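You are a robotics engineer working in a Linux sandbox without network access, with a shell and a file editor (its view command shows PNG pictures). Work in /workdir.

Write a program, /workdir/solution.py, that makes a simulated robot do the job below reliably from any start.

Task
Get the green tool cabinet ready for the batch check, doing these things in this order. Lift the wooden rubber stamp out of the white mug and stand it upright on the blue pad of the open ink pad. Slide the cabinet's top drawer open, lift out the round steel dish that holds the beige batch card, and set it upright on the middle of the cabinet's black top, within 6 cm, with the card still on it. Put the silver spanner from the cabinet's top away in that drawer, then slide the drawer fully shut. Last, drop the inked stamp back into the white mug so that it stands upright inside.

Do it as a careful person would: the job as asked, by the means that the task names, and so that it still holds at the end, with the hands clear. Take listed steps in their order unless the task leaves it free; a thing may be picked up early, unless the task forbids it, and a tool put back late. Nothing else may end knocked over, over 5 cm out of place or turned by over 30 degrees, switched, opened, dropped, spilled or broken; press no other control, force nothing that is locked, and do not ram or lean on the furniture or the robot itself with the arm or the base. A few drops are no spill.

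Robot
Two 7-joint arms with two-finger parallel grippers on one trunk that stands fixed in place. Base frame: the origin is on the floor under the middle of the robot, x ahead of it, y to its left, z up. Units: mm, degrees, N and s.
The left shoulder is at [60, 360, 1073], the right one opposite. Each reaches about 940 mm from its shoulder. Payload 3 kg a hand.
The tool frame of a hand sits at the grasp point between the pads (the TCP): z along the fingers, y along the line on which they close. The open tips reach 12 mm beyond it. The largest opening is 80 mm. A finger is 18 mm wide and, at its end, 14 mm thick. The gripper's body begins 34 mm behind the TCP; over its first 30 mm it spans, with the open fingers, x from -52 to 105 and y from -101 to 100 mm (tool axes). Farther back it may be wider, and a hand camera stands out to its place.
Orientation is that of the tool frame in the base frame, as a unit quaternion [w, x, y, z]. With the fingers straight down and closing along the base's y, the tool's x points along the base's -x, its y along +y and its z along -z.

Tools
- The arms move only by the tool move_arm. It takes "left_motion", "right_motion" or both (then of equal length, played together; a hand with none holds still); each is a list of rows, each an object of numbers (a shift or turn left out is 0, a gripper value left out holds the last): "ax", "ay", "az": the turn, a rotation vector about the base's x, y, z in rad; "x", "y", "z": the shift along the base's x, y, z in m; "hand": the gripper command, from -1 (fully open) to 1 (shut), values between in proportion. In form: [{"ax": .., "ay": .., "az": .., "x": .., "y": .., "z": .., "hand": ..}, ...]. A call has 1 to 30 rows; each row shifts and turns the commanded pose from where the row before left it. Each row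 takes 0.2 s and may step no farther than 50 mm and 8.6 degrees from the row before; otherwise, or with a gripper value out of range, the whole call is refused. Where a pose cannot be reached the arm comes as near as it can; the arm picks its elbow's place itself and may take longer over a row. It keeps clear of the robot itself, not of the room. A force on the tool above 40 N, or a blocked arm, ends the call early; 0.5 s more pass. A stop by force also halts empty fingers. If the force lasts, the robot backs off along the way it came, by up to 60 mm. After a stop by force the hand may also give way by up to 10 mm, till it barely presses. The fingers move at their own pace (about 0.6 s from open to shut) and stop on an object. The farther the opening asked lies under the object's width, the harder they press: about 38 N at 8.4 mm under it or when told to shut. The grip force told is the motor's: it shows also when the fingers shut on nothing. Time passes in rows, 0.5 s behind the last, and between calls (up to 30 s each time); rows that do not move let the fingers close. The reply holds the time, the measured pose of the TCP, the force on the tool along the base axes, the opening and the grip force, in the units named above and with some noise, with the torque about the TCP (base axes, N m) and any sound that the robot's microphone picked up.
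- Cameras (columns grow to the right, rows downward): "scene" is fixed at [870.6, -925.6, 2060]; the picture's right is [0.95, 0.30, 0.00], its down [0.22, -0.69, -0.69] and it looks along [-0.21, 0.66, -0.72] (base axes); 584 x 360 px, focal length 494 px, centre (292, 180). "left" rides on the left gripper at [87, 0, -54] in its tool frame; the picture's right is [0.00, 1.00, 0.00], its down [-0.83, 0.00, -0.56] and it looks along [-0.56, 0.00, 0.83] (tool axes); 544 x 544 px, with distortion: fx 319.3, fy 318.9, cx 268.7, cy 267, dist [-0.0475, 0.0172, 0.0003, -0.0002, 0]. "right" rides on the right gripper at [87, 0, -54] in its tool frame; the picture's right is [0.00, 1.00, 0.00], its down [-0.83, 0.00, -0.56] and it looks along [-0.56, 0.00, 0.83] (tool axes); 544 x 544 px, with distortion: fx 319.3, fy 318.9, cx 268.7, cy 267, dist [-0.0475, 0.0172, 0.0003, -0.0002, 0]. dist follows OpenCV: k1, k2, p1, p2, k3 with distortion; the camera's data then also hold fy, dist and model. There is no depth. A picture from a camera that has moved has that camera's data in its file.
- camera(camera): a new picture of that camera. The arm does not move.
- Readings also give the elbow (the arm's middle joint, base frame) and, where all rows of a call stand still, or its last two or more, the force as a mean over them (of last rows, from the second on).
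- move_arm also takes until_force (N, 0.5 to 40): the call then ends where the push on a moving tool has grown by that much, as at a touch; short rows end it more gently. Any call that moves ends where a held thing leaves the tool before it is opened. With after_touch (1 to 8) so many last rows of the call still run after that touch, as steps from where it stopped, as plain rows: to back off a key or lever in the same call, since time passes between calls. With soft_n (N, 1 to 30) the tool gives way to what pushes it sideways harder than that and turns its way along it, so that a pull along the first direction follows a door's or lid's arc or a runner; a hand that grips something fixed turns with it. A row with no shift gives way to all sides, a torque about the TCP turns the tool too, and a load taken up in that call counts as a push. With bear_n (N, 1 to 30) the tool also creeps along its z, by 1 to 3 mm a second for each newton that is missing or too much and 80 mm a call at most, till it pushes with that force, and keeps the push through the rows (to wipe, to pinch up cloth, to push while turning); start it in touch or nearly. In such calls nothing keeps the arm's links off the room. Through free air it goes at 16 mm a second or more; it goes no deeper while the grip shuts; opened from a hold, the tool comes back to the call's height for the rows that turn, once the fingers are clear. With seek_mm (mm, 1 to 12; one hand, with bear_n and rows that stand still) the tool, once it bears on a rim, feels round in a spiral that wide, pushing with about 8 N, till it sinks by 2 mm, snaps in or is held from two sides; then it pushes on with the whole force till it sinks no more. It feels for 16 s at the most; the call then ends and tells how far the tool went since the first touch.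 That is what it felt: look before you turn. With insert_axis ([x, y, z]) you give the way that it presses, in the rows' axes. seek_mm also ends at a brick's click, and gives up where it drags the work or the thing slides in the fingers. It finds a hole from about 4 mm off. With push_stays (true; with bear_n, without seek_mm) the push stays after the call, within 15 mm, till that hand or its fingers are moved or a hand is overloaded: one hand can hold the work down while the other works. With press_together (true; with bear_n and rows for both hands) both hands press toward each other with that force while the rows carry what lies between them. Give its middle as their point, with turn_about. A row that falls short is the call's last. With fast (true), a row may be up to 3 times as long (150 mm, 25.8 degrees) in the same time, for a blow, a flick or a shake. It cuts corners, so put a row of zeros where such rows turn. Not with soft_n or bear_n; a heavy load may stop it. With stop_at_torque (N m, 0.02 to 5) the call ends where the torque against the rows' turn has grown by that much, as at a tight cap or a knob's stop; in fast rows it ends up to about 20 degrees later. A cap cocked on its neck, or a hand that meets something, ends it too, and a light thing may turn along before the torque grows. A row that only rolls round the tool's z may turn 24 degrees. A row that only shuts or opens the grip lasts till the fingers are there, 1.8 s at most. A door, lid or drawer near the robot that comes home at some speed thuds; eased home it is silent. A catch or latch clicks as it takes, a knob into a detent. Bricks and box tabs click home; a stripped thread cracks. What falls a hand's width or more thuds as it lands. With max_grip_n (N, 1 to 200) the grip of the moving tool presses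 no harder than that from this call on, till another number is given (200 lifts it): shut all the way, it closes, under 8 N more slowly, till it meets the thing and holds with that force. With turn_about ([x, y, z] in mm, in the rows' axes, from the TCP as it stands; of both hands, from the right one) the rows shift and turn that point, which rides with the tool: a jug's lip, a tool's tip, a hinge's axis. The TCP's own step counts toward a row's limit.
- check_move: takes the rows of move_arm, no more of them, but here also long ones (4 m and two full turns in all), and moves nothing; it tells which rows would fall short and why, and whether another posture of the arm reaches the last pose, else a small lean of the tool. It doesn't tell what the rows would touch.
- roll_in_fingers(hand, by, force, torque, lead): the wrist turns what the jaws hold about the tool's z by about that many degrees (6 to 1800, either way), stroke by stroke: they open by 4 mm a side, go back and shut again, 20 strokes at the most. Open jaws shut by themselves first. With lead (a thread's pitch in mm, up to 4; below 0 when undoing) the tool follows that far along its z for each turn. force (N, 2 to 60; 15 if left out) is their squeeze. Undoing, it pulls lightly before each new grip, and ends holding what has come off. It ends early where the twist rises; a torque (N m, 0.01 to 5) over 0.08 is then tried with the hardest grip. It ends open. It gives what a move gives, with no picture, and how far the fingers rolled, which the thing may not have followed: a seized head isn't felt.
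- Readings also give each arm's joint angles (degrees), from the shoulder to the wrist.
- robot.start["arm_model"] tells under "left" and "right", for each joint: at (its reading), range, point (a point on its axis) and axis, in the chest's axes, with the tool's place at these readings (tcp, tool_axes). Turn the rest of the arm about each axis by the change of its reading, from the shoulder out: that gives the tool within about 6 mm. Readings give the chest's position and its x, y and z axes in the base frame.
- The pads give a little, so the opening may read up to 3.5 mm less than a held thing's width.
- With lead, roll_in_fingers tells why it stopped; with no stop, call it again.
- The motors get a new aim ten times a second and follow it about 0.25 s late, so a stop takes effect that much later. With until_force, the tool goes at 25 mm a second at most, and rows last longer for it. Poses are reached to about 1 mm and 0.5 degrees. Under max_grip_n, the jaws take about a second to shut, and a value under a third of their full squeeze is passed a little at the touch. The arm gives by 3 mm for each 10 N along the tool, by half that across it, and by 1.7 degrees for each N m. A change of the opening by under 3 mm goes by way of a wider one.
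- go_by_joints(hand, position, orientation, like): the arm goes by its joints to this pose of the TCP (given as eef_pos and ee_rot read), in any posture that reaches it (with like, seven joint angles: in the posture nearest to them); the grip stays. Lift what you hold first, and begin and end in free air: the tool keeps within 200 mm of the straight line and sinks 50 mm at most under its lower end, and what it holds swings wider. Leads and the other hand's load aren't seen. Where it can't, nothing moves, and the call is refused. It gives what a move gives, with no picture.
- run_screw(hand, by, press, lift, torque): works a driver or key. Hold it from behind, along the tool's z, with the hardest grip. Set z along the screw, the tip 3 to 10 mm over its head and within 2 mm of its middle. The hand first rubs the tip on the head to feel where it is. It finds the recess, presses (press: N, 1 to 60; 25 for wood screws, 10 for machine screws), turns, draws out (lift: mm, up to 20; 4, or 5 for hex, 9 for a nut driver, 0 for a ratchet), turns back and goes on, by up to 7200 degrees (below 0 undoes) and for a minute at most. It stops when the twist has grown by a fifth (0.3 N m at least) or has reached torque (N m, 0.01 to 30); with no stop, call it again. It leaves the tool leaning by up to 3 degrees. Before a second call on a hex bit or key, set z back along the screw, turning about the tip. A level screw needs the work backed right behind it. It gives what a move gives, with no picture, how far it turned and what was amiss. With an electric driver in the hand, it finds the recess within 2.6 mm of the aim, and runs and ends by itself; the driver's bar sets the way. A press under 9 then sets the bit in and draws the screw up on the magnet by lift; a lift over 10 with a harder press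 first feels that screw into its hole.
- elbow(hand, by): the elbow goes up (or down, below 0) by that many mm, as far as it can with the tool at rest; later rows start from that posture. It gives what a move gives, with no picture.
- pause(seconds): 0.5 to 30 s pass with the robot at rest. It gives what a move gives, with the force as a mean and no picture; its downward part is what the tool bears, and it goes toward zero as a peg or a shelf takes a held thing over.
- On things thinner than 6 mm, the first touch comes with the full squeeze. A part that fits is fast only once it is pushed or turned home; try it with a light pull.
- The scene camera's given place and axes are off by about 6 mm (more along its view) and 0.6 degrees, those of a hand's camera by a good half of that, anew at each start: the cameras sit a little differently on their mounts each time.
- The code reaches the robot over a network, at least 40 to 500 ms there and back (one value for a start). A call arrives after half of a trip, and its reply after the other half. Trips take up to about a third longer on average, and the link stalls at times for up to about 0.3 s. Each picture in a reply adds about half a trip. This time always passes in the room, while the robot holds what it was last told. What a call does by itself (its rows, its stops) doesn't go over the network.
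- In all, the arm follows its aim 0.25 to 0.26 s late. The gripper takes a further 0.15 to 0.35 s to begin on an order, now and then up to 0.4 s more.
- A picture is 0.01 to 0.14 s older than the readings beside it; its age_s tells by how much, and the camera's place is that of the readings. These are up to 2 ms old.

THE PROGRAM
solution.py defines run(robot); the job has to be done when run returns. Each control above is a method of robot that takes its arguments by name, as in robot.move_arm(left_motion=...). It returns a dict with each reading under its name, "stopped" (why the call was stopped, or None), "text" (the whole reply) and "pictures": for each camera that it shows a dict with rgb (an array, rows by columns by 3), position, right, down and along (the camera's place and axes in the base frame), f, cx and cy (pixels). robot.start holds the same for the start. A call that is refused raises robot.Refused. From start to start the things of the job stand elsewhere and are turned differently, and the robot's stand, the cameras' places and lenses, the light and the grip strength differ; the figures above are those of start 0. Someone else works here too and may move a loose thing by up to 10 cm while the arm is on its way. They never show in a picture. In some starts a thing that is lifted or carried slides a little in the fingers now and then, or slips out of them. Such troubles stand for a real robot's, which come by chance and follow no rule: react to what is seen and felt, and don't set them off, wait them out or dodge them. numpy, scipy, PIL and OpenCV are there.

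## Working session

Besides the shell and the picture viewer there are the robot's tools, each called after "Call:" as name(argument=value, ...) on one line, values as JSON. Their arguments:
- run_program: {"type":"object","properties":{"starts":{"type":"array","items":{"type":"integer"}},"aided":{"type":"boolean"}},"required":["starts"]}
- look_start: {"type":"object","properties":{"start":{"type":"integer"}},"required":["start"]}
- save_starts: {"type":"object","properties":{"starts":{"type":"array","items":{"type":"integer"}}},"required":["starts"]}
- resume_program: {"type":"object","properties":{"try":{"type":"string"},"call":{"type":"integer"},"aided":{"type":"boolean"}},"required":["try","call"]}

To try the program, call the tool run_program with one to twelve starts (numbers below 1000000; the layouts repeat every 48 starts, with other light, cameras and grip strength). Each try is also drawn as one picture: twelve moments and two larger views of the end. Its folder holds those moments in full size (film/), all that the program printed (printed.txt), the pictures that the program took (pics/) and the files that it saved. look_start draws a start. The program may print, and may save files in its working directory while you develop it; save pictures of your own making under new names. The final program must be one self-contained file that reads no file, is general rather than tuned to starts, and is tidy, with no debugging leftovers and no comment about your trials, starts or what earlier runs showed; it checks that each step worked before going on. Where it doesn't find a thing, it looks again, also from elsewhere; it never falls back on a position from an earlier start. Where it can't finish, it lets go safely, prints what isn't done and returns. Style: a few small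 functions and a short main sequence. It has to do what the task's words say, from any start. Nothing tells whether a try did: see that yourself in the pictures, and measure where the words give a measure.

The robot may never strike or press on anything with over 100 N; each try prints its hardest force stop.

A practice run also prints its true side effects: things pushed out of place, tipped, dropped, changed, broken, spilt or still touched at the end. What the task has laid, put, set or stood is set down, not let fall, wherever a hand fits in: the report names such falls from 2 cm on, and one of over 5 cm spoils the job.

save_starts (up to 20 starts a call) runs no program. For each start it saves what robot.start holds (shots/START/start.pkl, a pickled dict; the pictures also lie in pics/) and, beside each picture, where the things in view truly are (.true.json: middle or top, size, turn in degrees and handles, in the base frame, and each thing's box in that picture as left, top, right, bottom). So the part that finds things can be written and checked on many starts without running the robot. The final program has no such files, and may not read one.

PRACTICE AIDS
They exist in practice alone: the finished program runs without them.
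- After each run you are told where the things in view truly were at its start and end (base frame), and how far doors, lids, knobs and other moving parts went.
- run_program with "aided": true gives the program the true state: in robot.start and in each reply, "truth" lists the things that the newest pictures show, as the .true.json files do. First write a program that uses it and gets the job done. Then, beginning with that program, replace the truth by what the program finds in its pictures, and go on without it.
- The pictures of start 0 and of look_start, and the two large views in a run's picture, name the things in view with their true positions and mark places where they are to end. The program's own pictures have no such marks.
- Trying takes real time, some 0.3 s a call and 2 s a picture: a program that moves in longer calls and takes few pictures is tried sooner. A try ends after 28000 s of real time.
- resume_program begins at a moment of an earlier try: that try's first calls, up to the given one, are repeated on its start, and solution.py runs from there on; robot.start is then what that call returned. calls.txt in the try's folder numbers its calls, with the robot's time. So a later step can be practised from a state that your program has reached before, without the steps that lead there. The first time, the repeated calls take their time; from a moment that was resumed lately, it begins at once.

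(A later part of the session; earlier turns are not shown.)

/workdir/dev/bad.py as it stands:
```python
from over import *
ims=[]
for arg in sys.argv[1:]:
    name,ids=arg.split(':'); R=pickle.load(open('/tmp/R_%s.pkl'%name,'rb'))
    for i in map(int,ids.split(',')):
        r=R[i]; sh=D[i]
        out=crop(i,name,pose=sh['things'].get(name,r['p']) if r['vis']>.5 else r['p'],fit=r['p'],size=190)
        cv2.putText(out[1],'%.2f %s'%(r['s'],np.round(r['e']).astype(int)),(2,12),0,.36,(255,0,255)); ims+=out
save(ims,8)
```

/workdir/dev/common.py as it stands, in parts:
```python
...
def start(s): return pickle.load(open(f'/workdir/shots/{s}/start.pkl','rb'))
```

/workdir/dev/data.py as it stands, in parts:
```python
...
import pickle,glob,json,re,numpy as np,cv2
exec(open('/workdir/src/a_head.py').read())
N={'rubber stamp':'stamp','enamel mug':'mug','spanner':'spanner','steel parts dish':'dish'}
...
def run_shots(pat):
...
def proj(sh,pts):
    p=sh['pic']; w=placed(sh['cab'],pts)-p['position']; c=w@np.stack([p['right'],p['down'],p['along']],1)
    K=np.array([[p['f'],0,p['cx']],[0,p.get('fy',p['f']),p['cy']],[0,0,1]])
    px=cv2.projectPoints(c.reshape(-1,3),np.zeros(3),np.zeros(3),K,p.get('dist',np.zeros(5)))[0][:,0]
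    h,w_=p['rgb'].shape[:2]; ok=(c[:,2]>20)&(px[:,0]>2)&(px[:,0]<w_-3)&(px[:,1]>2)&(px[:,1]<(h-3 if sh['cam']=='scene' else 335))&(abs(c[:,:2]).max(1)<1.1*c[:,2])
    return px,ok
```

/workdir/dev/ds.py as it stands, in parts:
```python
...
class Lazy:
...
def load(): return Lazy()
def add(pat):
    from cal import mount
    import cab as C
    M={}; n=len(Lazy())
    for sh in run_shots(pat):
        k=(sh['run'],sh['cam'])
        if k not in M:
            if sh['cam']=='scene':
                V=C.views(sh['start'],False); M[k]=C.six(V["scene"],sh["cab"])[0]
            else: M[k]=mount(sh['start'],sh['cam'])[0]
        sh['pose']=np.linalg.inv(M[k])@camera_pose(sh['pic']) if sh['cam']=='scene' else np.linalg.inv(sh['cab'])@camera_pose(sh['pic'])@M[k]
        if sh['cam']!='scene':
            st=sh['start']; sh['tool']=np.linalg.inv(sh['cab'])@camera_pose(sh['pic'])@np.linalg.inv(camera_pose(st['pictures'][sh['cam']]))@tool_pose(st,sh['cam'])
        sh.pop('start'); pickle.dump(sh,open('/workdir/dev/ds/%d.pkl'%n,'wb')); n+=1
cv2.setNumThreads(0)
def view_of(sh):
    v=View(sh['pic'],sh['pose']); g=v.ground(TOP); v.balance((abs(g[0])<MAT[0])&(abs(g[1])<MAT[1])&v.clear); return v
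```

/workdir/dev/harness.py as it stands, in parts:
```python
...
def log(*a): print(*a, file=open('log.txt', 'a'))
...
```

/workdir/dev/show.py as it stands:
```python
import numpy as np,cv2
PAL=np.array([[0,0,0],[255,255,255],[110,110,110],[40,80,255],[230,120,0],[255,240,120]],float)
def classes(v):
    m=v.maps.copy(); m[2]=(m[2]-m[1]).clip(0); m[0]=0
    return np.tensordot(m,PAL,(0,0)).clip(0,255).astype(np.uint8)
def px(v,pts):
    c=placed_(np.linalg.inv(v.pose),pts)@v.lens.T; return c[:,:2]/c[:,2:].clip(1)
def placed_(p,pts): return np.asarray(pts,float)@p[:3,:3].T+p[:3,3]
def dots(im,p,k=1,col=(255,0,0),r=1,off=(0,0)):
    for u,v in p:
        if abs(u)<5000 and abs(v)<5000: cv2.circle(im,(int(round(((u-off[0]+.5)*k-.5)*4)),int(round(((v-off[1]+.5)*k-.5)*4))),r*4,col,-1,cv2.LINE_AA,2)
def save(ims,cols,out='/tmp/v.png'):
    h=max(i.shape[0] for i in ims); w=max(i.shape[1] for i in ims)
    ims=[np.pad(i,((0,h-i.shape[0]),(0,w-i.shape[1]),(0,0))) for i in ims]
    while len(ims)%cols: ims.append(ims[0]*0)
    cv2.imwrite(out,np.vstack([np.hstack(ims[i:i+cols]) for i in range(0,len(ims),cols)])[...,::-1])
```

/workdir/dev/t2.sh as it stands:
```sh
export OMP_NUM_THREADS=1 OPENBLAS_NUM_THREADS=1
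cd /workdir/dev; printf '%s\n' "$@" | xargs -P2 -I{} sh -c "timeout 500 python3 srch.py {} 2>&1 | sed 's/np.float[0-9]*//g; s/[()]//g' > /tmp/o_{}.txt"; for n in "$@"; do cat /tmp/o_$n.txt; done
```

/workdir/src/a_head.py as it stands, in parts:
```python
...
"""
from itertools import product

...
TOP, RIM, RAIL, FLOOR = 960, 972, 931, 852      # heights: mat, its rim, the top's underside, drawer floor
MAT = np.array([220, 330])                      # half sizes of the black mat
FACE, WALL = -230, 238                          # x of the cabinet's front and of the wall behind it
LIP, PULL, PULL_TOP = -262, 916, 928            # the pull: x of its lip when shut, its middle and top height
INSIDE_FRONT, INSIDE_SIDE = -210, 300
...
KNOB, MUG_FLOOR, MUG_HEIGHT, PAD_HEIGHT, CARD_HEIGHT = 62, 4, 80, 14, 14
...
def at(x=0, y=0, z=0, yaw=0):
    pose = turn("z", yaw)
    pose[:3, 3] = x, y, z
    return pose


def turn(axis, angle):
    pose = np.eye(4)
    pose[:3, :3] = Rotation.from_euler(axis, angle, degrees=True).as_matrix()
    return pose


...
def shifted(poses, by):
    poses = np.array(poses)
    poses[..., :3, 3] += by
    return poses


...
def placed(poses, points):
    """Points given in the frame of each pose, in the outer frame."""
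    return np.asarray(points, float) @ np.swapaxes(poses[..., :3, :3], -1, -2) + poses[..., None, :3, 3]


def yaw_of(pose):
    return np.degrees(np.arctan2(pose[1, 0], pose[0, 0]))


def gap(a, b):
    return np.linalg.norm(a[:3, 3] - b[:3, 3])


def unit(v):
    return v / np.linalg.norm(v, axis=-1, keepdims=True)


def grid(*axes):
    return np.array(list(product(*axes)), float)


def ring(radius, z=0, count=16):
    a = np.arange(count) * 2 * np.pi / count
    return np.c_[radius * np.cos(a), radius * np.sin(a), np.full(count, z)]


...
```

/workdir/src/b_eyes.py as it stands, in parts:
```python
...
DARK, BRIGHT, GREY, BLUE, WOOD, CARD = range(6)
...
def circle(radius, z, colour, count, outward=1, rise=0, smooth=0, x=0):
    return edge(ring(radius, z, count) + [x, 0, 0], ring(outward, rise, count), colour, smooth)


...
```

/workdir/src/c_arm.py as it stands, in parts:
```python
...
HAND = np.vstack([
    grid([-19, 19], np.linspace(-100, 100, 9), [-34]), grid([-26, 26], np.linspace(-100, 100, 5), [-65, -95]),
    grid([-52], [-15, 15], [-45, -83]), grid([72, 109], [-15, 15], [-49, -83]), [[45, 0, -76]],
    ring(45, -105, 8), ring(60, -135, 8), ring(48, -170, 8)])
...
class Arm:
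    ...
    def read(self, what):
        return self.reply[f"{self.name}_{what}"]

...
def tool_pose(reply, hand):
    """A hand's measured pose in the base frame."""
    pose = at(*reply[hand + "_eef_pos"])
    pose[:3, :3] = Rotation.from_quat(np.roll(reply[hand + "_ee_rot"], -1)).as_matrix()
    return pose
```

View /tmp/v.png

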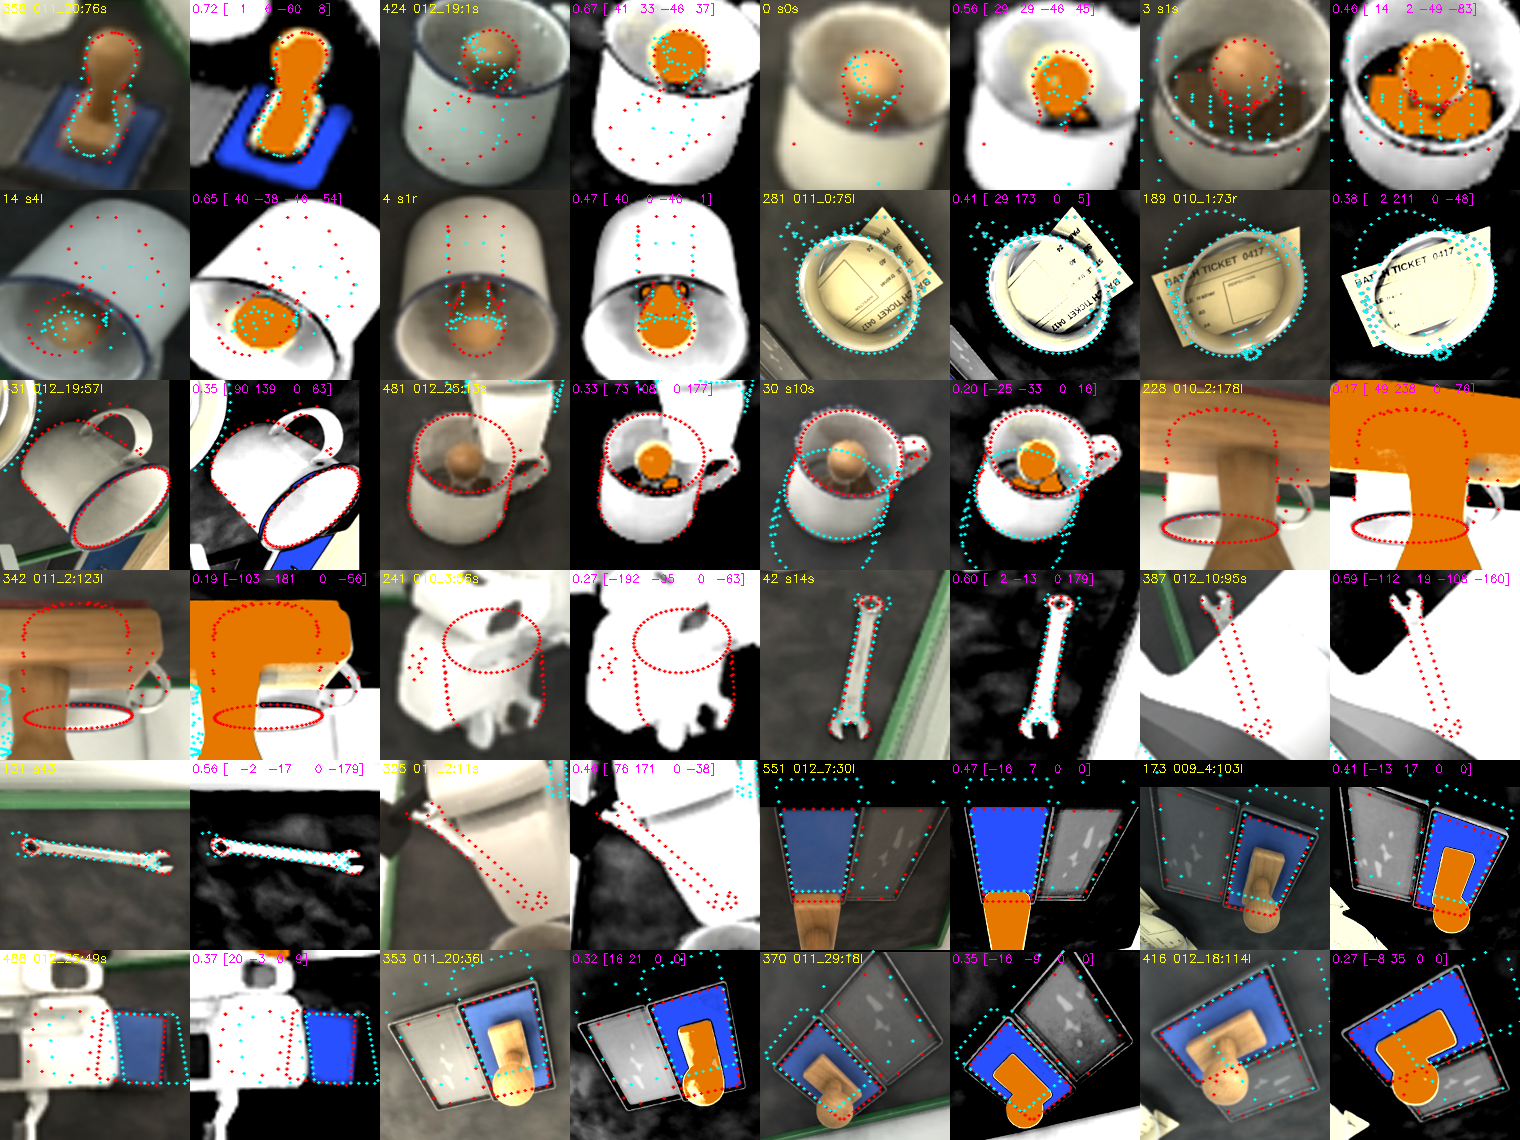

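```bash
cd /workdir/dev
python3 - <<'E'
from ds import *
from show import *
D=load(); R=pickle.load(open('/tmp/R_mug.pkl','rb'))
k=5; X,Z=np.meshgrid(np.arange(-50,85.01,1/k),np.arange(90,-10.01,-1/k)); acc=0;n=0
for r in R:
    if r['vis']<.95 or r['s']<.4 or np.linalg.norm(r['e'][:3])>6: continue
    sh=D[r['i']]; M=sh['things']['mug']; e=unit((np.linalg.inv(M)@sh['pose'][:,3])[:3]-[0,0,40])
    if abs(e[1])<.55: continue
    v=view_of(sh); p=px(v,placed(M,np.c_[X.ravel(),0*X.ravel(),Z.ravel()])).astype(np.float32).reshape(*X.shape,2); acc=acc+cv2.remap(v.maps[BRIGHT],p,None,1); n+=1
im=cv2.cvtColor((acc/n*255).clip(0,255).astype(np.uint8),cv2.COLOR_GRAY2RGB)
for x in range(-50,86,10):
    for z in range(-10,91,10): cv2.circle(im,(int((x+50)*k),int((90-z)*k)),3 if x%50==0 and z%50==0 else 1,(255,0,0),-1)
save([im],1); print(n)
E
```

```text
74
```

View /tmp/v.png

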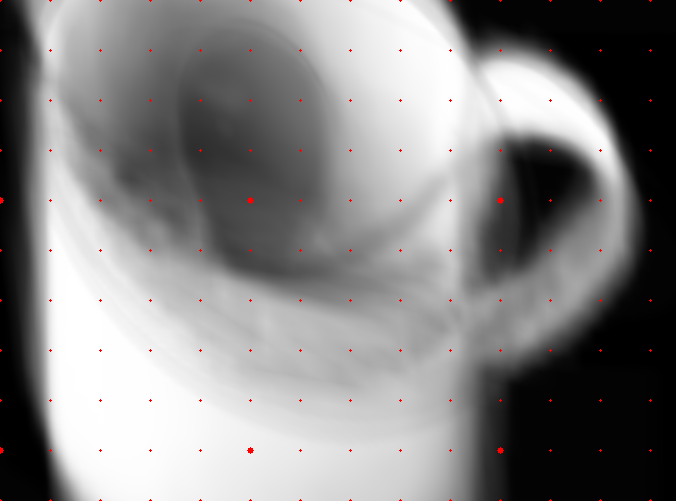

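```bash
cd /workdir && cat > src/b_eyes.py <<'E'


# --------------------------------------------------------------------------------------- seeing
# A shape is a table of points on a thing's edges: x, y, z, the outward normal, the colour on the
# inner side, and whether the point counts only while it lies on the silhouette.

DARK, BRIGHT, GREY, BLUE, WOOD, CARD = range(6)


def colour_maps(rgb, mat):
    """How much each pixel is of each colour, judged against the colour of the black mat."""
    def above(value, limit, blur):
        return ((value - limit) / blur + 0.5).clip(0, 1)

    r, g, b = np.moveaxis(np.log((rgb + 4) / (mat + 4)), -1, 0)
    light, green = np.exp((r + g + b) / 3), above(g - (r + b) / 2, 0.15, 0.14)
    wood = above(r - g, 0.18, 0.1) * above(r - b, 0.4, 0.24)
    card = above(r - b, 0.17, 0.14) * above(light, 2, 1) * (1 - wood) * (1 - green)
    plain = 1 - np.max([green, above(b - r, 0.2, 0.2), wood], 0)
    return np.float32([plain * above(-light, -1.9, 1), plain * (1 - card) * above(light, 2, 1.4),
                       plain * above(light, 1.25, 0.4), above(b - r, 0.55, 0.5) * (1 - green), wood, card])


def edge(points, normals, colour, smooth=0):
    points, normals = np.broadcast_arrays(np.array(points, float), unit(np.array(normals, float)))
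    return np.c_[points, normals, np.tile([colour, smooth], (len(points), 1))]


def rectangle(half_x, half_y, z, colour, step, y=0):
    xs, ys = (np.linspace(-half, half, 4 * round(half / step) + 1)[1::2] for half in (half_x, half_y))
    return np.vstack([edge(grid(xs, [y + s * half_y], [z]), [0, s, 0], colour) for s in (-1, 1)]
                     + [edge(grid([s * half_x], y + ys, [z]), [s, 0, 0], colour) for s in (-1, 1)])


def circle(radius, z, colour, count, outward=1, x=0):
    return edge(ring(radius, z, count) + [x, 0, 0], ring(outward, 0, count), colour)


def turned(profile, colour, count):
    """A surface turned on a lathe, through points (radius, height) from the bottom up."""
    slopes = np.gradient(np.array(profile, float), axis=0)
    return np.vstack([edge(ring(radius, z, count), ring(up, -out, count), colour, 1)
                      for (radius, z), (out, up) in zip(profile, slopes)])


def block(half, colour):
    """The twelve rounded edges of a block that stands on the origin."""
    edges = []
    for axis, a, b, angle in product(range(3), (-1, 1), (-1, 1), np.radians([15, 45, 75])):
        normal, (long, wide, high) = np.array([0, a * np.cos(angle), b * np.sin(angle)]), np.roll(half, -axis)
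        points = grid(np.linspace(-long, long, round(long / 3) + 1)[1:-1], [a * (wide - 2)], [b * (high - 2)])
        edges.append(edge(np.roll(points + 2 * normal, axis, 1) + [0, 0, half[2]], np.roll(normal, axis), colour, 1))
    return np.vstack(edges)


def mug_shape():
    handle = []
    for angle in np.radians(range(-60, 61, 15)):
        out = np.array([np.cos(angle), 0, np.sin(angle)])
        normals = ring(1, count=12)[:, :2] @ [out, [0, 1, 0]]
        handle.append(edge([45, 0, 48] + out * [28, 0, 24] + normals * [3, 6.5, 3], normals, BRIGHT, 1))
    wall = turned([(35, 0), (39, 1), (41.5, 4), (42.5, 10), (42.5, 25), (42.5, 40), (42.5, 55)], BRIGHT, 36)
    return np.vstack([circle(40.8, 79, BRIGHT, 54), wall, *handle])


def spanner_shape():
    shaft = [edge([[x, s * (7.6 + x / 70), 3.5] for x in range(-54, 55, 9)], [0, s, 0], BRIGHT) for s in (-1, 1)]
    return np.vstack([*shaft, circle(15.5, 3, BRIGHT, 12, x=73)[[2, 3, 4, 8, 9, 10]], edge([[68, 0, 3]], [1, 0, 0], BRIGHT),
                      circle(11.5, 7, BRIGHT, 10, x=-76)[2:9], circle(6.5, 8, BRIGHT, 4, -1, x=-76)])


def dish_shape():
    card = rectangle(63.7, 38.3, CARD_HEIGHT, CARD, 6)
    return np.vstack([card[np.hypot(card[:, 0], card[:, 1]) > 54], circle(55.3, 35, DARK, 36, -1)])


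def stamp_shape():
    handle = [(7.5, 26), (8, 35), (11, 45), (14, 54), (15.3, 62), (14, 68), (11, 73), (6, 77), (1, 78)]
    return np.vstack([block([31, 16, 9.5], WOOD), turned(handle, WOOD, 18)])


def pad_shape():
    return np.vstack([rectangle(50.5, 31.5, 0, BLUE, 8), rectangle(48, 30, -3, GREY, 24, y=70)])


def rim_shape(eye):
    """Where the mat ends, seen from a point: the near parts of the rim hide a strip of it."""
    shape = rectangle(*MAT, TOP, DARK, 25)
    shape[((eye - shape[:, :3]) * shape[:, 3:6]).sum(1) > 0, 2] = RIM - 3
    return shape


# For each thing: its shape; a colour that shows within some mm of its axis at some height; the step
# between the turns tried; the least match; and the ways it can rest.
Looks = namedtuple("Looks", "shape colour spread height step least rests")
LOOKS = {"dish": Looks(dish_shape(), CARD, 42, CARD_HEIGHT, 10, 0.3, [at()]),
         "mug": Looks(mug_shape(), BRIGHT, 24, 45, 20, 0.35, [at()]),
         "pad": Looks(pad_shape(), BLUE, 30, 0, 10, 0.35, [at(z=PAD_HEIGHT)]),
         "spanner": Looks(spanner_shape(), BRIGHT, 0, 4, 6, 0.5, [at()]),
         "stamp": Looks(stamp_shape(), WOOD, 0, KNOB, 15, 0.35,
                        [at(), at(z=16) @ turn("x", 89), at(z=35.4) @ turn("y", 108)])}
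FINGER_EDGES = np.vstack([edge([*grid([7.7], [s * 49.8], range(-1, 12, 2)), *grid(range(-7, 6, 2), [s * 49], [-4.5])],
                               [0, s, 0], DARK) for s in (-1, 1)])


def climb(score, pose, steps, pivot=0):
    """The best pose near a given one, and its score.  The steps say what may change: shifts along x and y,
    a turn about z, a shift along z, turns about x and y; the turns are about a point on the pose's z axis."""
    centre = (pose @ [0, 0, pivot, 1])[:3]

    def changed(by):
        by, spin = np.r_[by, np.zeros(6 - len(by))], np.eye(4)
        spin[:3, :3] = Rotation.from_rotvec(np.radians(by[[4, 5, 2]])).as_matrix()
        return shifted(spin @ shifted(pose, -centre), centre + by[[0, 1, 3]])

    simplex = np.vstack([np.zeros(len(steps)), np.diag(steps)])
    found = minimize(lambda by: -score(changed(by)[None])[0], simplex[0], method="Nelder-Mead",
                     options=dict(initial_simplex=simplex, xatol=0.1, fatol=1e-3, maxfev=80 * len(steps)))
    return changed(found.x), -found.fun


def camera_pose(picture):
    return np.vstack([np.column_stack([picture[key] for key in ("right", "down", "along", "position")]), [0, 0, 0, 1]])


class View:
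    """A picture freed of distortion and sorted into colours, and the pose of its camera."""

    def __init__(self, picture, pose):
        self.pose = pose
        self.lens = np.array([[picture["f"], 0, picture["cx"]], [0, picture.get("fy", picture["f"]), picture["cy"]], [0, 0, 1]])
        self.rgb = cv2.GaussianBlur(np.float32(cv2.undistort(picture["rgb"], self.lens, picture.get("dist"))), (0, 0), 0.6)
        rows, columns = np.indices(self.rgb.shape[:2])
        self.rays = np.dstack([columns, rows, np.ones_like(rows)]) @ np.linalg.inv(self.lens).T
        self.clear = self.rays[..., 1] < (0.22 if "dist" in picture else 1)     # not behind the fingers

    def balance(self, where=True):
        """Take the darker of the colourless pixels in some part of the picture for the mat's black."""
        logs = np.log(self.rgb + 4)
        grey = (np.ptp(logs, axis=2) < 0.35) & (logs[..., 1] - logs[..., 0] < 0.1)
        grey &= logs.mean(2) < np.percentile(logs.mean(2), 40 if where is True else 90)
        if where is not True and (grey & where).sum() < 2000:
            return self.balance()
        self.maps = colour_maps(self.rgb, np.median(self.rgb[grey & where], 0))

    def ground(self, height):
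        """For each pixel, x and y of what it shows if that lies at this height."""
        rays = np.moveaxis(self.rays @ self.pose[:3, :3].T, -1, 0)
        return self.pose[:2, 3, None, None] + rays[:2] * (height - self.pose[2, 3]) / rays[2].clip(None, -1e-3)

    def cover(self, points):
        """The pixels within the outline of some points."""
        seen = placed(np.linalg.inv(self.pose), points) @ self.lens.T
        corners = cv2.convexHull(np.int32(seen[:, :2] / seen[:, 2:].clip(20)))
        return cv2.fillConvexPoly(np.zeros(self.clear.shape, np.uint8), corners, 1) > 0

    def matcher(self, shape, width, near, visible):
        """A function that tells for many poses how well the shape's edges lie on those in the picture."""
        pixel = max(np.linalg.norm(near - self.pose[:3, 3]), 60) / self.lens[0, 0]
        width, height = max(width, 1.1 * pixel), len(self.clear)
        colours, layer = np.unique(shape[:, 6].astype(int), return_inverse=True)
        sheet = np.float32(np.vstack([np.where(visible, cv2.GaussianBlur(self.maps[colour], (0, 0), width / pixel), np.nan)
                                      for colour in colours]))
        points, normals, smooth = np.float32(shape[:, :3]), np.float32(shape[:, 3:6]), np.float32(shape[:, 7])
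        probes = np.float32(np.c_[np.vstack([points - width * normals, points + width * normals]), np.ones(2 * len(shape))])

        def match(poses):
            if len(poses) > 1000:
                return np.concatenate([match(half) for half in np.array_split(poses, 2)])
            seen = np.linalg.inv(self.pose) @ poses
            u, v, depth = np.moveaxis(np.float32(self.lens @ seen[:, :3]) @ probes.T, 1, 0)
            u, v = u / depth.clip(1), v / depth.clip(1)
            u[(v < 0) | (v > height - 1)] = -9
            values = cv2.remap(sheet, u, v + np.float32(np.tile(layer * height, 2)), cv2.INTER_LINEAR, borderValue=np.nan)
            contrast = np.nan_to_num(values[:, :len(shape)] - values[:, len(shape):])
            eye = np.float32(np.linalg.inv(seen)[:, :3, 3])
            facing = (eye @ normals.T - (points * normals).sum(1)) / np.linalg.norm(eye - points.mean(0), axis=1)[:, None]
            weights = np.exp(-smooth * (facing / 0.22) ** 2)
            return (weights * contrast).sum(1) / weights.sum(1) / 0.68
        return match

    def search(self, looks, rest, visible, region, hint):
        """The best pose, with its match, of a thing that rests in a given way somewhere in a region."""
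        key = (rest @ [0, 0, looks.height, 1])[:3]
        x, y = self.ground(key[2])
        hits = visible & region(x, y) & (self.maps[looks.colour] > 0.5)
        if hits.sum() < 20:
            return None, 0
        around = grid(*[range(-looks.spread, looks.spread + 1, 6)] * 2) @ [1, 1j]
        spots = np.unique(np.unique(6 * np.round((x[hits] + 1j * y[hits]) / 6))[:, None] + around[abs(around) <= looks.spread])
        turns = np.array([at(yaw=yaw) @ shifted(rest, -key * [1, 1, 0]) for yaw in range(0, 360, looks.step)])
        spots = np.c_[spots.real, spots.imag, np.zeros(len(spots))]
        rough = self.matcher(looks.shape, 4, np.median(spots, 0) + [0, 0, key[2]], visible)
        scores = np.array([rough(shifted(np.tile(pose, (len(spots), 1, 1)), spots)) for pose in turns])
        best = scores.max(1)
        peaks = np.argsort(-best * (best >= np.maximum(np.roll(best, 1), np.roll(best, -1))))[:3]
        seeds = [shifted(turns[i], spots[scores[i].argmax()]) for i in peaks]
        seeds += [hint] if hint is not None and np.allclose(hint[2], rest[2], atol=0.5) else []
        fine = self.matcher(looks.shape, 1.3, seeds[0][:3, 3], visible)
        fits = [climb(fine, climb(rough, seed, [3, 3, 5], looks.height)[0], [1.5, 1.5, 2], looks.height) for seed in seeds]
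        return max(((pose, score + likeness(pose, hint)) for pose, score in fits), key=lambda fit: fit[1])


def likeness(pose, hint):
    """The credit that a fit gets for agreeing with where the thing was last."""
    return 0 if hint is None else np.exp(-(gap(pose, hint) / 20) ** 2) * (0.07 + 0.01 * (pose * hint)[:3, :3].sum())


def camera_mount(start, hand):
    """How a hand's camera really sits, told by where its picture shows the open fingers."""
    picture = start["pictures"][hand]
    view, tool = View(picture, np.eye(4)), np.linalg.inv(camera_pose(picture)) @ tool_pose(start, hand)
    view.maps = -np.log(view.rgb.mean(2) + 4)[None]
    match = view.matcher(FINGER_EDGES, 0.7, tool[:3, 3], True)
    shifts = np.array([at(*by) for by in grid(range(-9, 10), range(-9, 10), range(-14, 15, 2))])
    shift = shifts[match(shifts @ tool).argmax()]
    return np.linalg.inv(climb(lambda poses: match(poses @ tool), shift, [0.5, 0.5, 0.3, 1])[0])


def fit_cabinet(views, pose, widths):
    for width in widths:
        matches = [view.matcher(rim_shape((np.linalg.inv(pose) @ view.pose)[:3, 3]), width, pose[:3, 3] + [0, 0, TOP], view.clear)
                   for view in views]
        pose, score = climb(lambda poses: sum(match(poses) for match in matches), pose, [width, width, width / 5])
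    return pose, score


class Eyes:
    """Finds the cabinet, and with the hands' cameras the things on and in it."""

    def __init__(self, robot, room):
        self.robot, self.room = robot, room
        self.mounts = {"scene": np.eye(4), **{hand: camera_mount(robot.start, hand) for hand in ("left", "right")}}
        self.views = [self.base_view(camera, picture) for camera, picture in robot.start["pictures"].items()]
        poses = np.array([at(x, y, 0, yaw) for x, y, yaw in grid(range(450, 1101, 25), range(-700, 701, 25), range(-75, 76, 5))])
        scores = sum(view.matcher(rectangle(*MAT, TOP + 6, DARK, 60), 20, [800, 0, TOP], view.clear)(poses) for view in self.views)
        self.cabinet = fit_cabinet(self.views, poses[scores.argmax()], (20, 10))[0]

    def base_view(self, camera, picture):
        view = View(picture, camera_pose(picture) @ self.mounts[camera])
        view.balance()
        return view

    def picture(self, hand):
        return self.robot.camera(camera=hand)["pictures"][hand]

    def align(self, hand):
        """Fit the cabinet closely to a hand's view of its top; False if that shows too little of it."""
        pose, score = fit_cabinet([self.base_view(hand, self.picture(hand))], self.cabinet, (15, 5, 2))
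        if score > 0.5:
            self.cabinet = pose
        return score > 0.5

    def view(self, hand):
        picture = self.picture(hand)
        view = View(picture, np.linalg.inv(self.cabinet) @ camera_pose(picture) @ self.mounts[hand])
        view.balance(on_mat(*view.ground(TOP)) & view.clear)
        return view

    def places(self, view, name):
        """Where to search for a thing: how it may rest, what of the picture shows that, the region, a weight."""
        things, out, visible = self.room.things, self.room.drawer, view.clear.copy()
        if name != "stamp":
            visible &= cv2.dilate(view.maps[WOOD], np.ones((9, 9))) < 0.5
            for other in {"dish", "mug"} & set(things) - {name}:
                visible &= ~view.cover(placed(things[other], LOOKS[other].shape[:, :3]))
        elif "mug" in things:
            mouth = view.cover(placed(things["mug"], ring(41, MUG_HEIGHT)))
            yield at(z=TOP + MUG_FLOOR), visible & mouth, near_to(things["mug"], 18), 1.5
            visible &= ~mouth
        for rest in LOOKS[name].rests:
            yield shifted(rest, [0, 0, TOP]), visible, on_mat, 1
            if name == "stamp" and "pad" in things:
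                yield shifted(rest, [0, 0, TOP + PAD_HEIGHT]), visible, near_to(things["pad"], 45), 1
        if out > 50 and name in ("dish", "spanner"):
            x, y = view.ground(PULL_TOP)
            opening = (x > INSIDE_FRONT - out) & (abs(y) < INSIDE_SIDE) & (np.maximum(x, view.ground(RIM)[0]) < FACE)
            yield at(z=FLOOR), visible & opening, lambda x, y: abs(y) < INSIDE_SIDE, 1

    def survey(self, view, wanted, held=None):
        """Note the poses of the wanted things, and of any other that has moved; returns the names of those seen."""
        things, seen = self.room.things, set()
        for name in (name for name in LOOKS if name != held):
            fits = [(*view.search(LOOKS[name], *place, things.get(name)), weight) for *place, weight in self.places(view, name)]
            pose, score, weight = max(fits, key=lambda fit: fit[1] * fit[2])
            if score * weight > LOOKS[name].least + 0.1 * (name not in wanted):
                seen.add(name)
                if name in wanted or name not in things or gap(pose, things[name]) > 12:
                    things[name] = pose
        return seen

    def stamp_in_hand(self, view, expected):
        """The pose of the held stamp, which may have turned or tilted in the fingers; None if it isn't there."""
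        shape, knob = LOOKS["stamp"].shape, (expected @ [0, 0, KNOB, 1])[:3]
        seeds = np.array([expected @ at(z=KNOB) @ turn("x", a) @ turn("y", b) @ at(z=-KNOB, yaw=yaw)
                          for a, b, yaw in grid(range(-24, 25, 8), range(-24, 25, 8), range(-90, 90, 15))])
        pose = seeds[view.matcher(shape, 4, knob, True)(seeds).argmax()]
        for width in (3, 1.2):
            match = view.matcher(shape, width, knob, True)
            pose, score = climb(match, pose, [width, width, 2 * width, width, 2 * width, 2 * width], KNOB)
        return pose if score > 0.4 else None


def on_mat(x, y):
    return (abs(x) < MAT[0]) & (abs(y) < MAT[1])


def near_to(pose, radius):
    return lambda x, y: np.hypot(x - pose[0, 3], y - pose[1, 3]) < radius
E
python3 - <<'E'
s=open('/workdir/src/a_head.py').read()
s=s.replace("from itertools import product","from collections import namedtuple\nfrom itertools import product")
open('/workdir/src/a_head.py','w').write(s)
s=open('/workdir/dev/ds.py').read()
s=s[:s.index('def add(')]+'''def add(pat):
    M={}; n=len(Lazy())
    for sh in run_shots(pat):
        if sh['cam']=='scene': continue
        k=(sh['run'],sh['cam']); st=sh.pop('start')
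        if k not in M: M[k]=camera_mount(st,sh['cam'])
        sh['pose']=np.linalg.inv(sh['cab'])@camera_pose(sh['pic'])@M[k]
        sh['tool']=np.linalg.inv(sh['cab'])@camera_pose(sh['pic'])@np.linalg.inv(camera_pose(st['pictures'][sh['cam']]))@tool_pose(st,sh['cam'])
        pickle.dump(sh,open('/workdir/dev/ds/%d.pkl'%n,'wb')); n+=1
cv2.setNumThreads(0)
def view_of(sh):
    v=View(sh['pic'],sh['pose']); v.balance(on_mat(*v.ground(TOP))&v.clear); return v
SHAPES={k:v.shape for k,v in LOOKS.items()}
'''
open('/workdir/dev/ds.py','w').write(s)
E
cat > dev/srch.py <<'E'
from ds import *
import time,types
CEN={'mug':40,'pad':0,'dish':14,'spanner':4,'stamp':62}
D=load()
def run(name,i):
    sh=D[i]
    if sh['cam']=='scene' or sh['held']==name: return None
    v=view_of(sh); t=time.process_time()
    e=Eyes.__new__(Eyes); th={**sh.get('prior',{}),**sh['things']}; th.pop(name,None); th.pop(sh['held'],None)
    if name=='pad' or name=='mug': th.pop('stamp',None)
    e.room=types.SimpleNamespace(things=th,drawer=sh['drawer'])
    fits=[(*v.search(LOOKS[name],*pl,None),w) for *pl,w in e.places(v,name)]
    p,s,w=max(fits,key=lambda f:f[1]*f[2]); s*=w; t=time.process_time()-t
    T=sh['things'].get(name); vis=0
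    if T is not None: vis=proj(sh,placed(T,SHAPES[name][:,:3]))[1].mean()
    e=np.full(4,999.)
    if T is not None and p is not None:
        e[:3]=((p-T)@[0,0,CEN[name],1])[:3]; per=360 if name in('mug','pad','spanner') else 180
        e[3]=(yaw_of(np.linalg.inv(T)@p)+per/2)%per-per/2
    return dict(i=i,id=sh['id'],s=s,p=p,e=e,vis=vis,t=t,dist=np.linalg.norm(T[:3,3]-sh['pose'][:3,3]) if T is not None else 0,all=[round(float(f[1]*f[2]),2) for f in fits])
def test(name):
    R=[run(name,i) for i in range(len(D))]
    pickle.dump(R,open('/tmp/R_%s.pkl'%name,'wb')); R=[r for r in R if r]
    good=[r for r in R if np.linalg.norm(r['e'][:3])<8]; bad=[r for r in R if np.linalg.norm(r['e'][:3])>=8]
    print('==',name,'time',np.percentile([r['t'] for r in R],[50,95,100]))
    for lab,f in (('far',lambda r:r['dist']>330),('near',lambda r:r['dist']<=330)):
        G=[r for r in good if f(r) and r['vis']>.9]
        if G:
            E=np.array([r['e'] for r in G]); print(lab,len(G),'score',np.percentile([r['s'] for r in G],[0,5,50,100]),'mean',E.mean(0),'std',E.std(0),'max',abs(E).max(0))
    f=lambda L:' '.join('%d:%.2f/%.1f'%(r['i'],r['s'],r['vis']) for r in L)
    print(' false:',f(sorted(bad,key=lambda r:-r['s'])[:12]))
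    print(' missed:',f([r for r in bad if r['vis']>.9][:20]))
    print(' weak:',f(sorted([r for r in good if r['vis']>.9],key=lambda r:r['s'])[:6]),' yaw:',f([r for r in good if abs(r['e'][3])>15 and r['s']>LOOKS[name].least][:20]))
if __name__=='__main__':
    for n in sys.argv[1:]: test(n)
E
cd dev && time sh t2.sh mug stamp pad spanner dish
```

```text
== mug time [0.2  0.48 0.77]
far 18 score [0.21 0.21 0.41 0.54] mean [ 1.23 -1.04 -0.   -9.38] std [ 2.24  2.18  0.   25.21] max [  4.41   6.18   0.   112.07]
near 61 score [0.25 0.35 0.5  0.7 ] mean [ -0.07  -0.05  -0.   -14.82] std [ 0.88  0.96  0.   47.24] max [  3.15   2.84   0.   171.77]
 false: 146:0.28/0.1 73:0.28/0.0 110:0.28/0.5 2:0.27/0.1 65:0.27/0.4 403:0.27/0.4 83:0.26/0.6 134:0.26/0.4 56:0.25/0.2 23:0.25/0.3 80:0.24/0.0 113:0.24/0.6
 missed: 228:0.16/1.0 342:0.07/1.0 385:0.00/1.0 430:0.20/0.9
 weak: 489:0.21/1.0 493:0.21/1.0 485:0.22/1.0 491:0.23/1.0 495:0.23/1.0 487:0.23/1.0  yaw: 4:0.38/0.8 13:0.42/0.9 14:0.47/0.9 26:0.44/0.7 38:0.36/0.6 64:0.37/0.8 70:0.35/0.8 86:0.42/0.6 94:0.42/0.9 95:0.38/0.6 104:0.40/0.8 152:0.44/0.7 177:0.45/1.0 199:0.44/1.0 231:0.41/1.0 272:0.37/0.8 294:0.38/0.8 324:0.44/1.0 326:0.43/1.0 333:0.54/1.0
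== stamp time [0.09 0.42 0.6 ]
far 23 score [0.27 0.35 0.51 0.6 ] mean [-1.11  0.48  0.   -3.58] std [ 2.94  2.11  0.   39.44] max [ 6.83  4.08  0.   81.86]
near 100 score [0.4  0.49 0.6  0.74] mean [-0.03 -0.09  0.17  0.08] std [ 1.18  1.1   0.46 11.47] max [ 3.06  3.06  1.91 84.9 ]
 false: 562:0.57/1.0 255:0.54/1.0 265:0.54/1.0 536:0.52/1.0 277:0.52/1.0 236:0.52/1.0 396:0.51/1.0 289:0.51/1.0 379:0.50/1.0 441:0.50/1.0 14:0.48/1.0 444:0.47/1.0
 missed: 14:0.48/1.0 124:0.37/0.9 236:0.52/1.0 246:0.47/1.0 255:0.54/1.0 265:0.54/1.0 277:0.52/1.0 289:0.51/1.0 351:0.47/1.0 353:0.47/1.0 370:0.46/1.0 379:0.50/1.0 396:0.51/1.0 437:0.43/1.0 441:0.50/1.0 444:0.47/1.0 446:0.47/1.0 500:0.45/1.0 536:0.52/1.0 562:0.57/1.0
 weak: 83:0.27/1.0 130:0.35/1.0 55:0.36/1.0 458:0.40/1.0 427:0.43/1.0 16:0.45/1.0  yaw: 4:0.49/1.0 13:0.53/1.0 16:0.45/1.0 49:0.50/1.0 55:0.36/1.0 64:0.55/1.0 70:0.51/1.0 77:0.50/1.0 94:0.53/1.0 97:0.52/1.0 100:0.60/1.0 104:0.53/1.0 139:0.55/1.0 152:0.49/0.9 270:0.60/1.0 272:0.54/0.8 294:0.64/0.8 348:0.57/0.8 373:0.59/0.7 461:0.60/0.8
== pad time [0.01 0.08 0.09]
far 36 score [0.14 0.3  0.63 0.76] mean [-0.95 -0.02 -0.    0.16] std [ 1.81  1.13  0.   84.59] max [  4.12   2.22   0.   179.99]
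near 41 score [0.48 0.53 0.63 0.79] mean [-0.89  0.13 -0.   -0.01] std [ 1.39  1.08  0.   56.15] max [  3.98   2.84   0.   179.95]
 false: 508:0.37/0.8 14:0.23/0.3 85:0.23/0.4 181:0.19/0.2 94:0.19/0.3 100:0.17/0.3 176:0.15/0.2 112:0.15/0.3 159:0.14/0.2 158:0.14/0.2 109:0.12/0.2 401:0.11/0.5
 missed: 196:0.00/1.0
 weak: 327:0.14/1.0 213:0.19/1.0 197:0.34/1.0 459:0.39/1.0 292:0.41/1.0 507:0.41/1.0  yaw: 118:0.40/0.5 214:0.50/1.0 215:0.48/1.0 216:0.70/0.7 227:0.53/0.6 251:0.56/1.0 252:0.59/1.0 253:0.61/1.0 328:0.49/1.0 330:0.60/0.6 331:0.55/0.7 507:0.41/1.0 525:0.45/1.0 526:0.46/1.0 532:0.35/0.5 533:0.35/0.5 534:0.55/1.0 555:0.46/0.4 556:0.46/0.4
== spanner time [0.06 0.09 0.16]
far 84 score [0.55 0.66 0.78 1.03] mean [ 0.41 -0.36 -0.   -2.29] std [ 1.67  1.72  0.   19.38] max [  4.23   4.77   0.   178.8 ]
near 50 score [0.59 0.7  0.81 0.92] mean [ 0.21 -1.16 -0.   -0.35] std [1.53 1.19 0.   0.37] max [4.11 3.31 0.   1.03]
 false: 299:0.61/0.9 124:0.49/0.8 236:0.45/0.0 298:0.45/0.5 449:0.41/0.0 356:0.41/0.0 285:0.35/0.7 235:0.32/0.0 188:0.28/0.0 554:0.28/0.5 17:0.26/0.5 334:0.25/0.0
 missed: 290:0.00/1.0 291:0.00/1.0 416:0.07/1.0 418:0.08/1.0 419:0.06/1.0 420:0.06/1.0 525:0.09/1.0 526:0.10/1.0 562:0.07/1.0 563:0.06/1.0
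 weak: 131:0.55/1.0 239:0.59/1.0 240:0.63/1.0 40:0.63/1.0 145:0.66/1.0 35:0.66/1.0  yaw: 131:0.55/1.0
== dish time [0.01 0.13 0.18]
far 5 score [0.57 0.58 0.65 0.68] mean [-0.86  0.37 -0.   -0.07] std [2.06 1.   0.   0.32] max [3.03 1.86 0.   0.48]
near 34 score [0.24 0.3  0.65 0.83] mean [-0.17 -0.4  -0.    0.1 ] std [1.18 0.9  0.   0.53] max [3.57 2.02 0.   1.34]
 false: 313:0.15/0.2 309:0.15/0.2 311:0.15/0.2 315:0.15/0.2 319:0.15/0.2 321:0.15/0.2 317:0.15/0.2 307:0.15/0.2 262:0.13/0.0 273:0.12/0.0 267:0.12/0.2 266:0.11/0.3
 missed: 
 weak: 563:0.24/1.0 174:0.26/1.0 525:0.32/1.0 357:0.37/1.0 565:0.40/1.0 450:0.40/1.0  yaw: 
real	2m32.094s
user	4m50.712s
sys	0m7.278s
```

```bash
cd /workdir/dev && python3 bad.py stamp:562,255,236,14,124,4,64,270 mug:489,177,333,324,4,385 pad:508,214,251,534,216,525 spanner:299,124,236,449 && python3 -c "
import pickle
R=pickle.load(open('/tmp/R_stamp.pkl','rb'))
for i in (562,255,236,14,124,465,467,485): print(i,R[i]['all'],R[i]['e'].round())"
```

```text
562 [0.0, 0.55, 0.56, 0.37, 0.38, 0.57, 0.55] [ -9.   5. -60.   0.]
255 [0.0, 0.45, 0.49, 0.51, 0.54, 0.45, 0.44] [-17.  -1. -45. -76.]
236 [0.0, 0.44, 0.49, 0.5, 0.52, 0.46, 0.42] [ -6. -16. -45. -76.]
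14 [0.48, 0.0, 0.0, 0.0, 0.0, 0.0, 0.0] [ -4.  10.   0. -80.]
124 [0.37, 0.0, 0.0, 0.0, 0.0, 0.0, 0.0] [-9.  1.  0. 33.]
465 [0.0, 0.39, 0.0, 0.56, 0.0, 0.58, 0.0] [ 1.  2.  1. -1.]
467 [0.0, 0.31, 0.0, 0.64, 0.0, 0.73, 0.0] [-1.  3.  2. -1.]
485 [0.0, 0.26, 0.0, 0.63, 0.0, 0.43, 0.0] [ 2. -1.  1.  0.]
```

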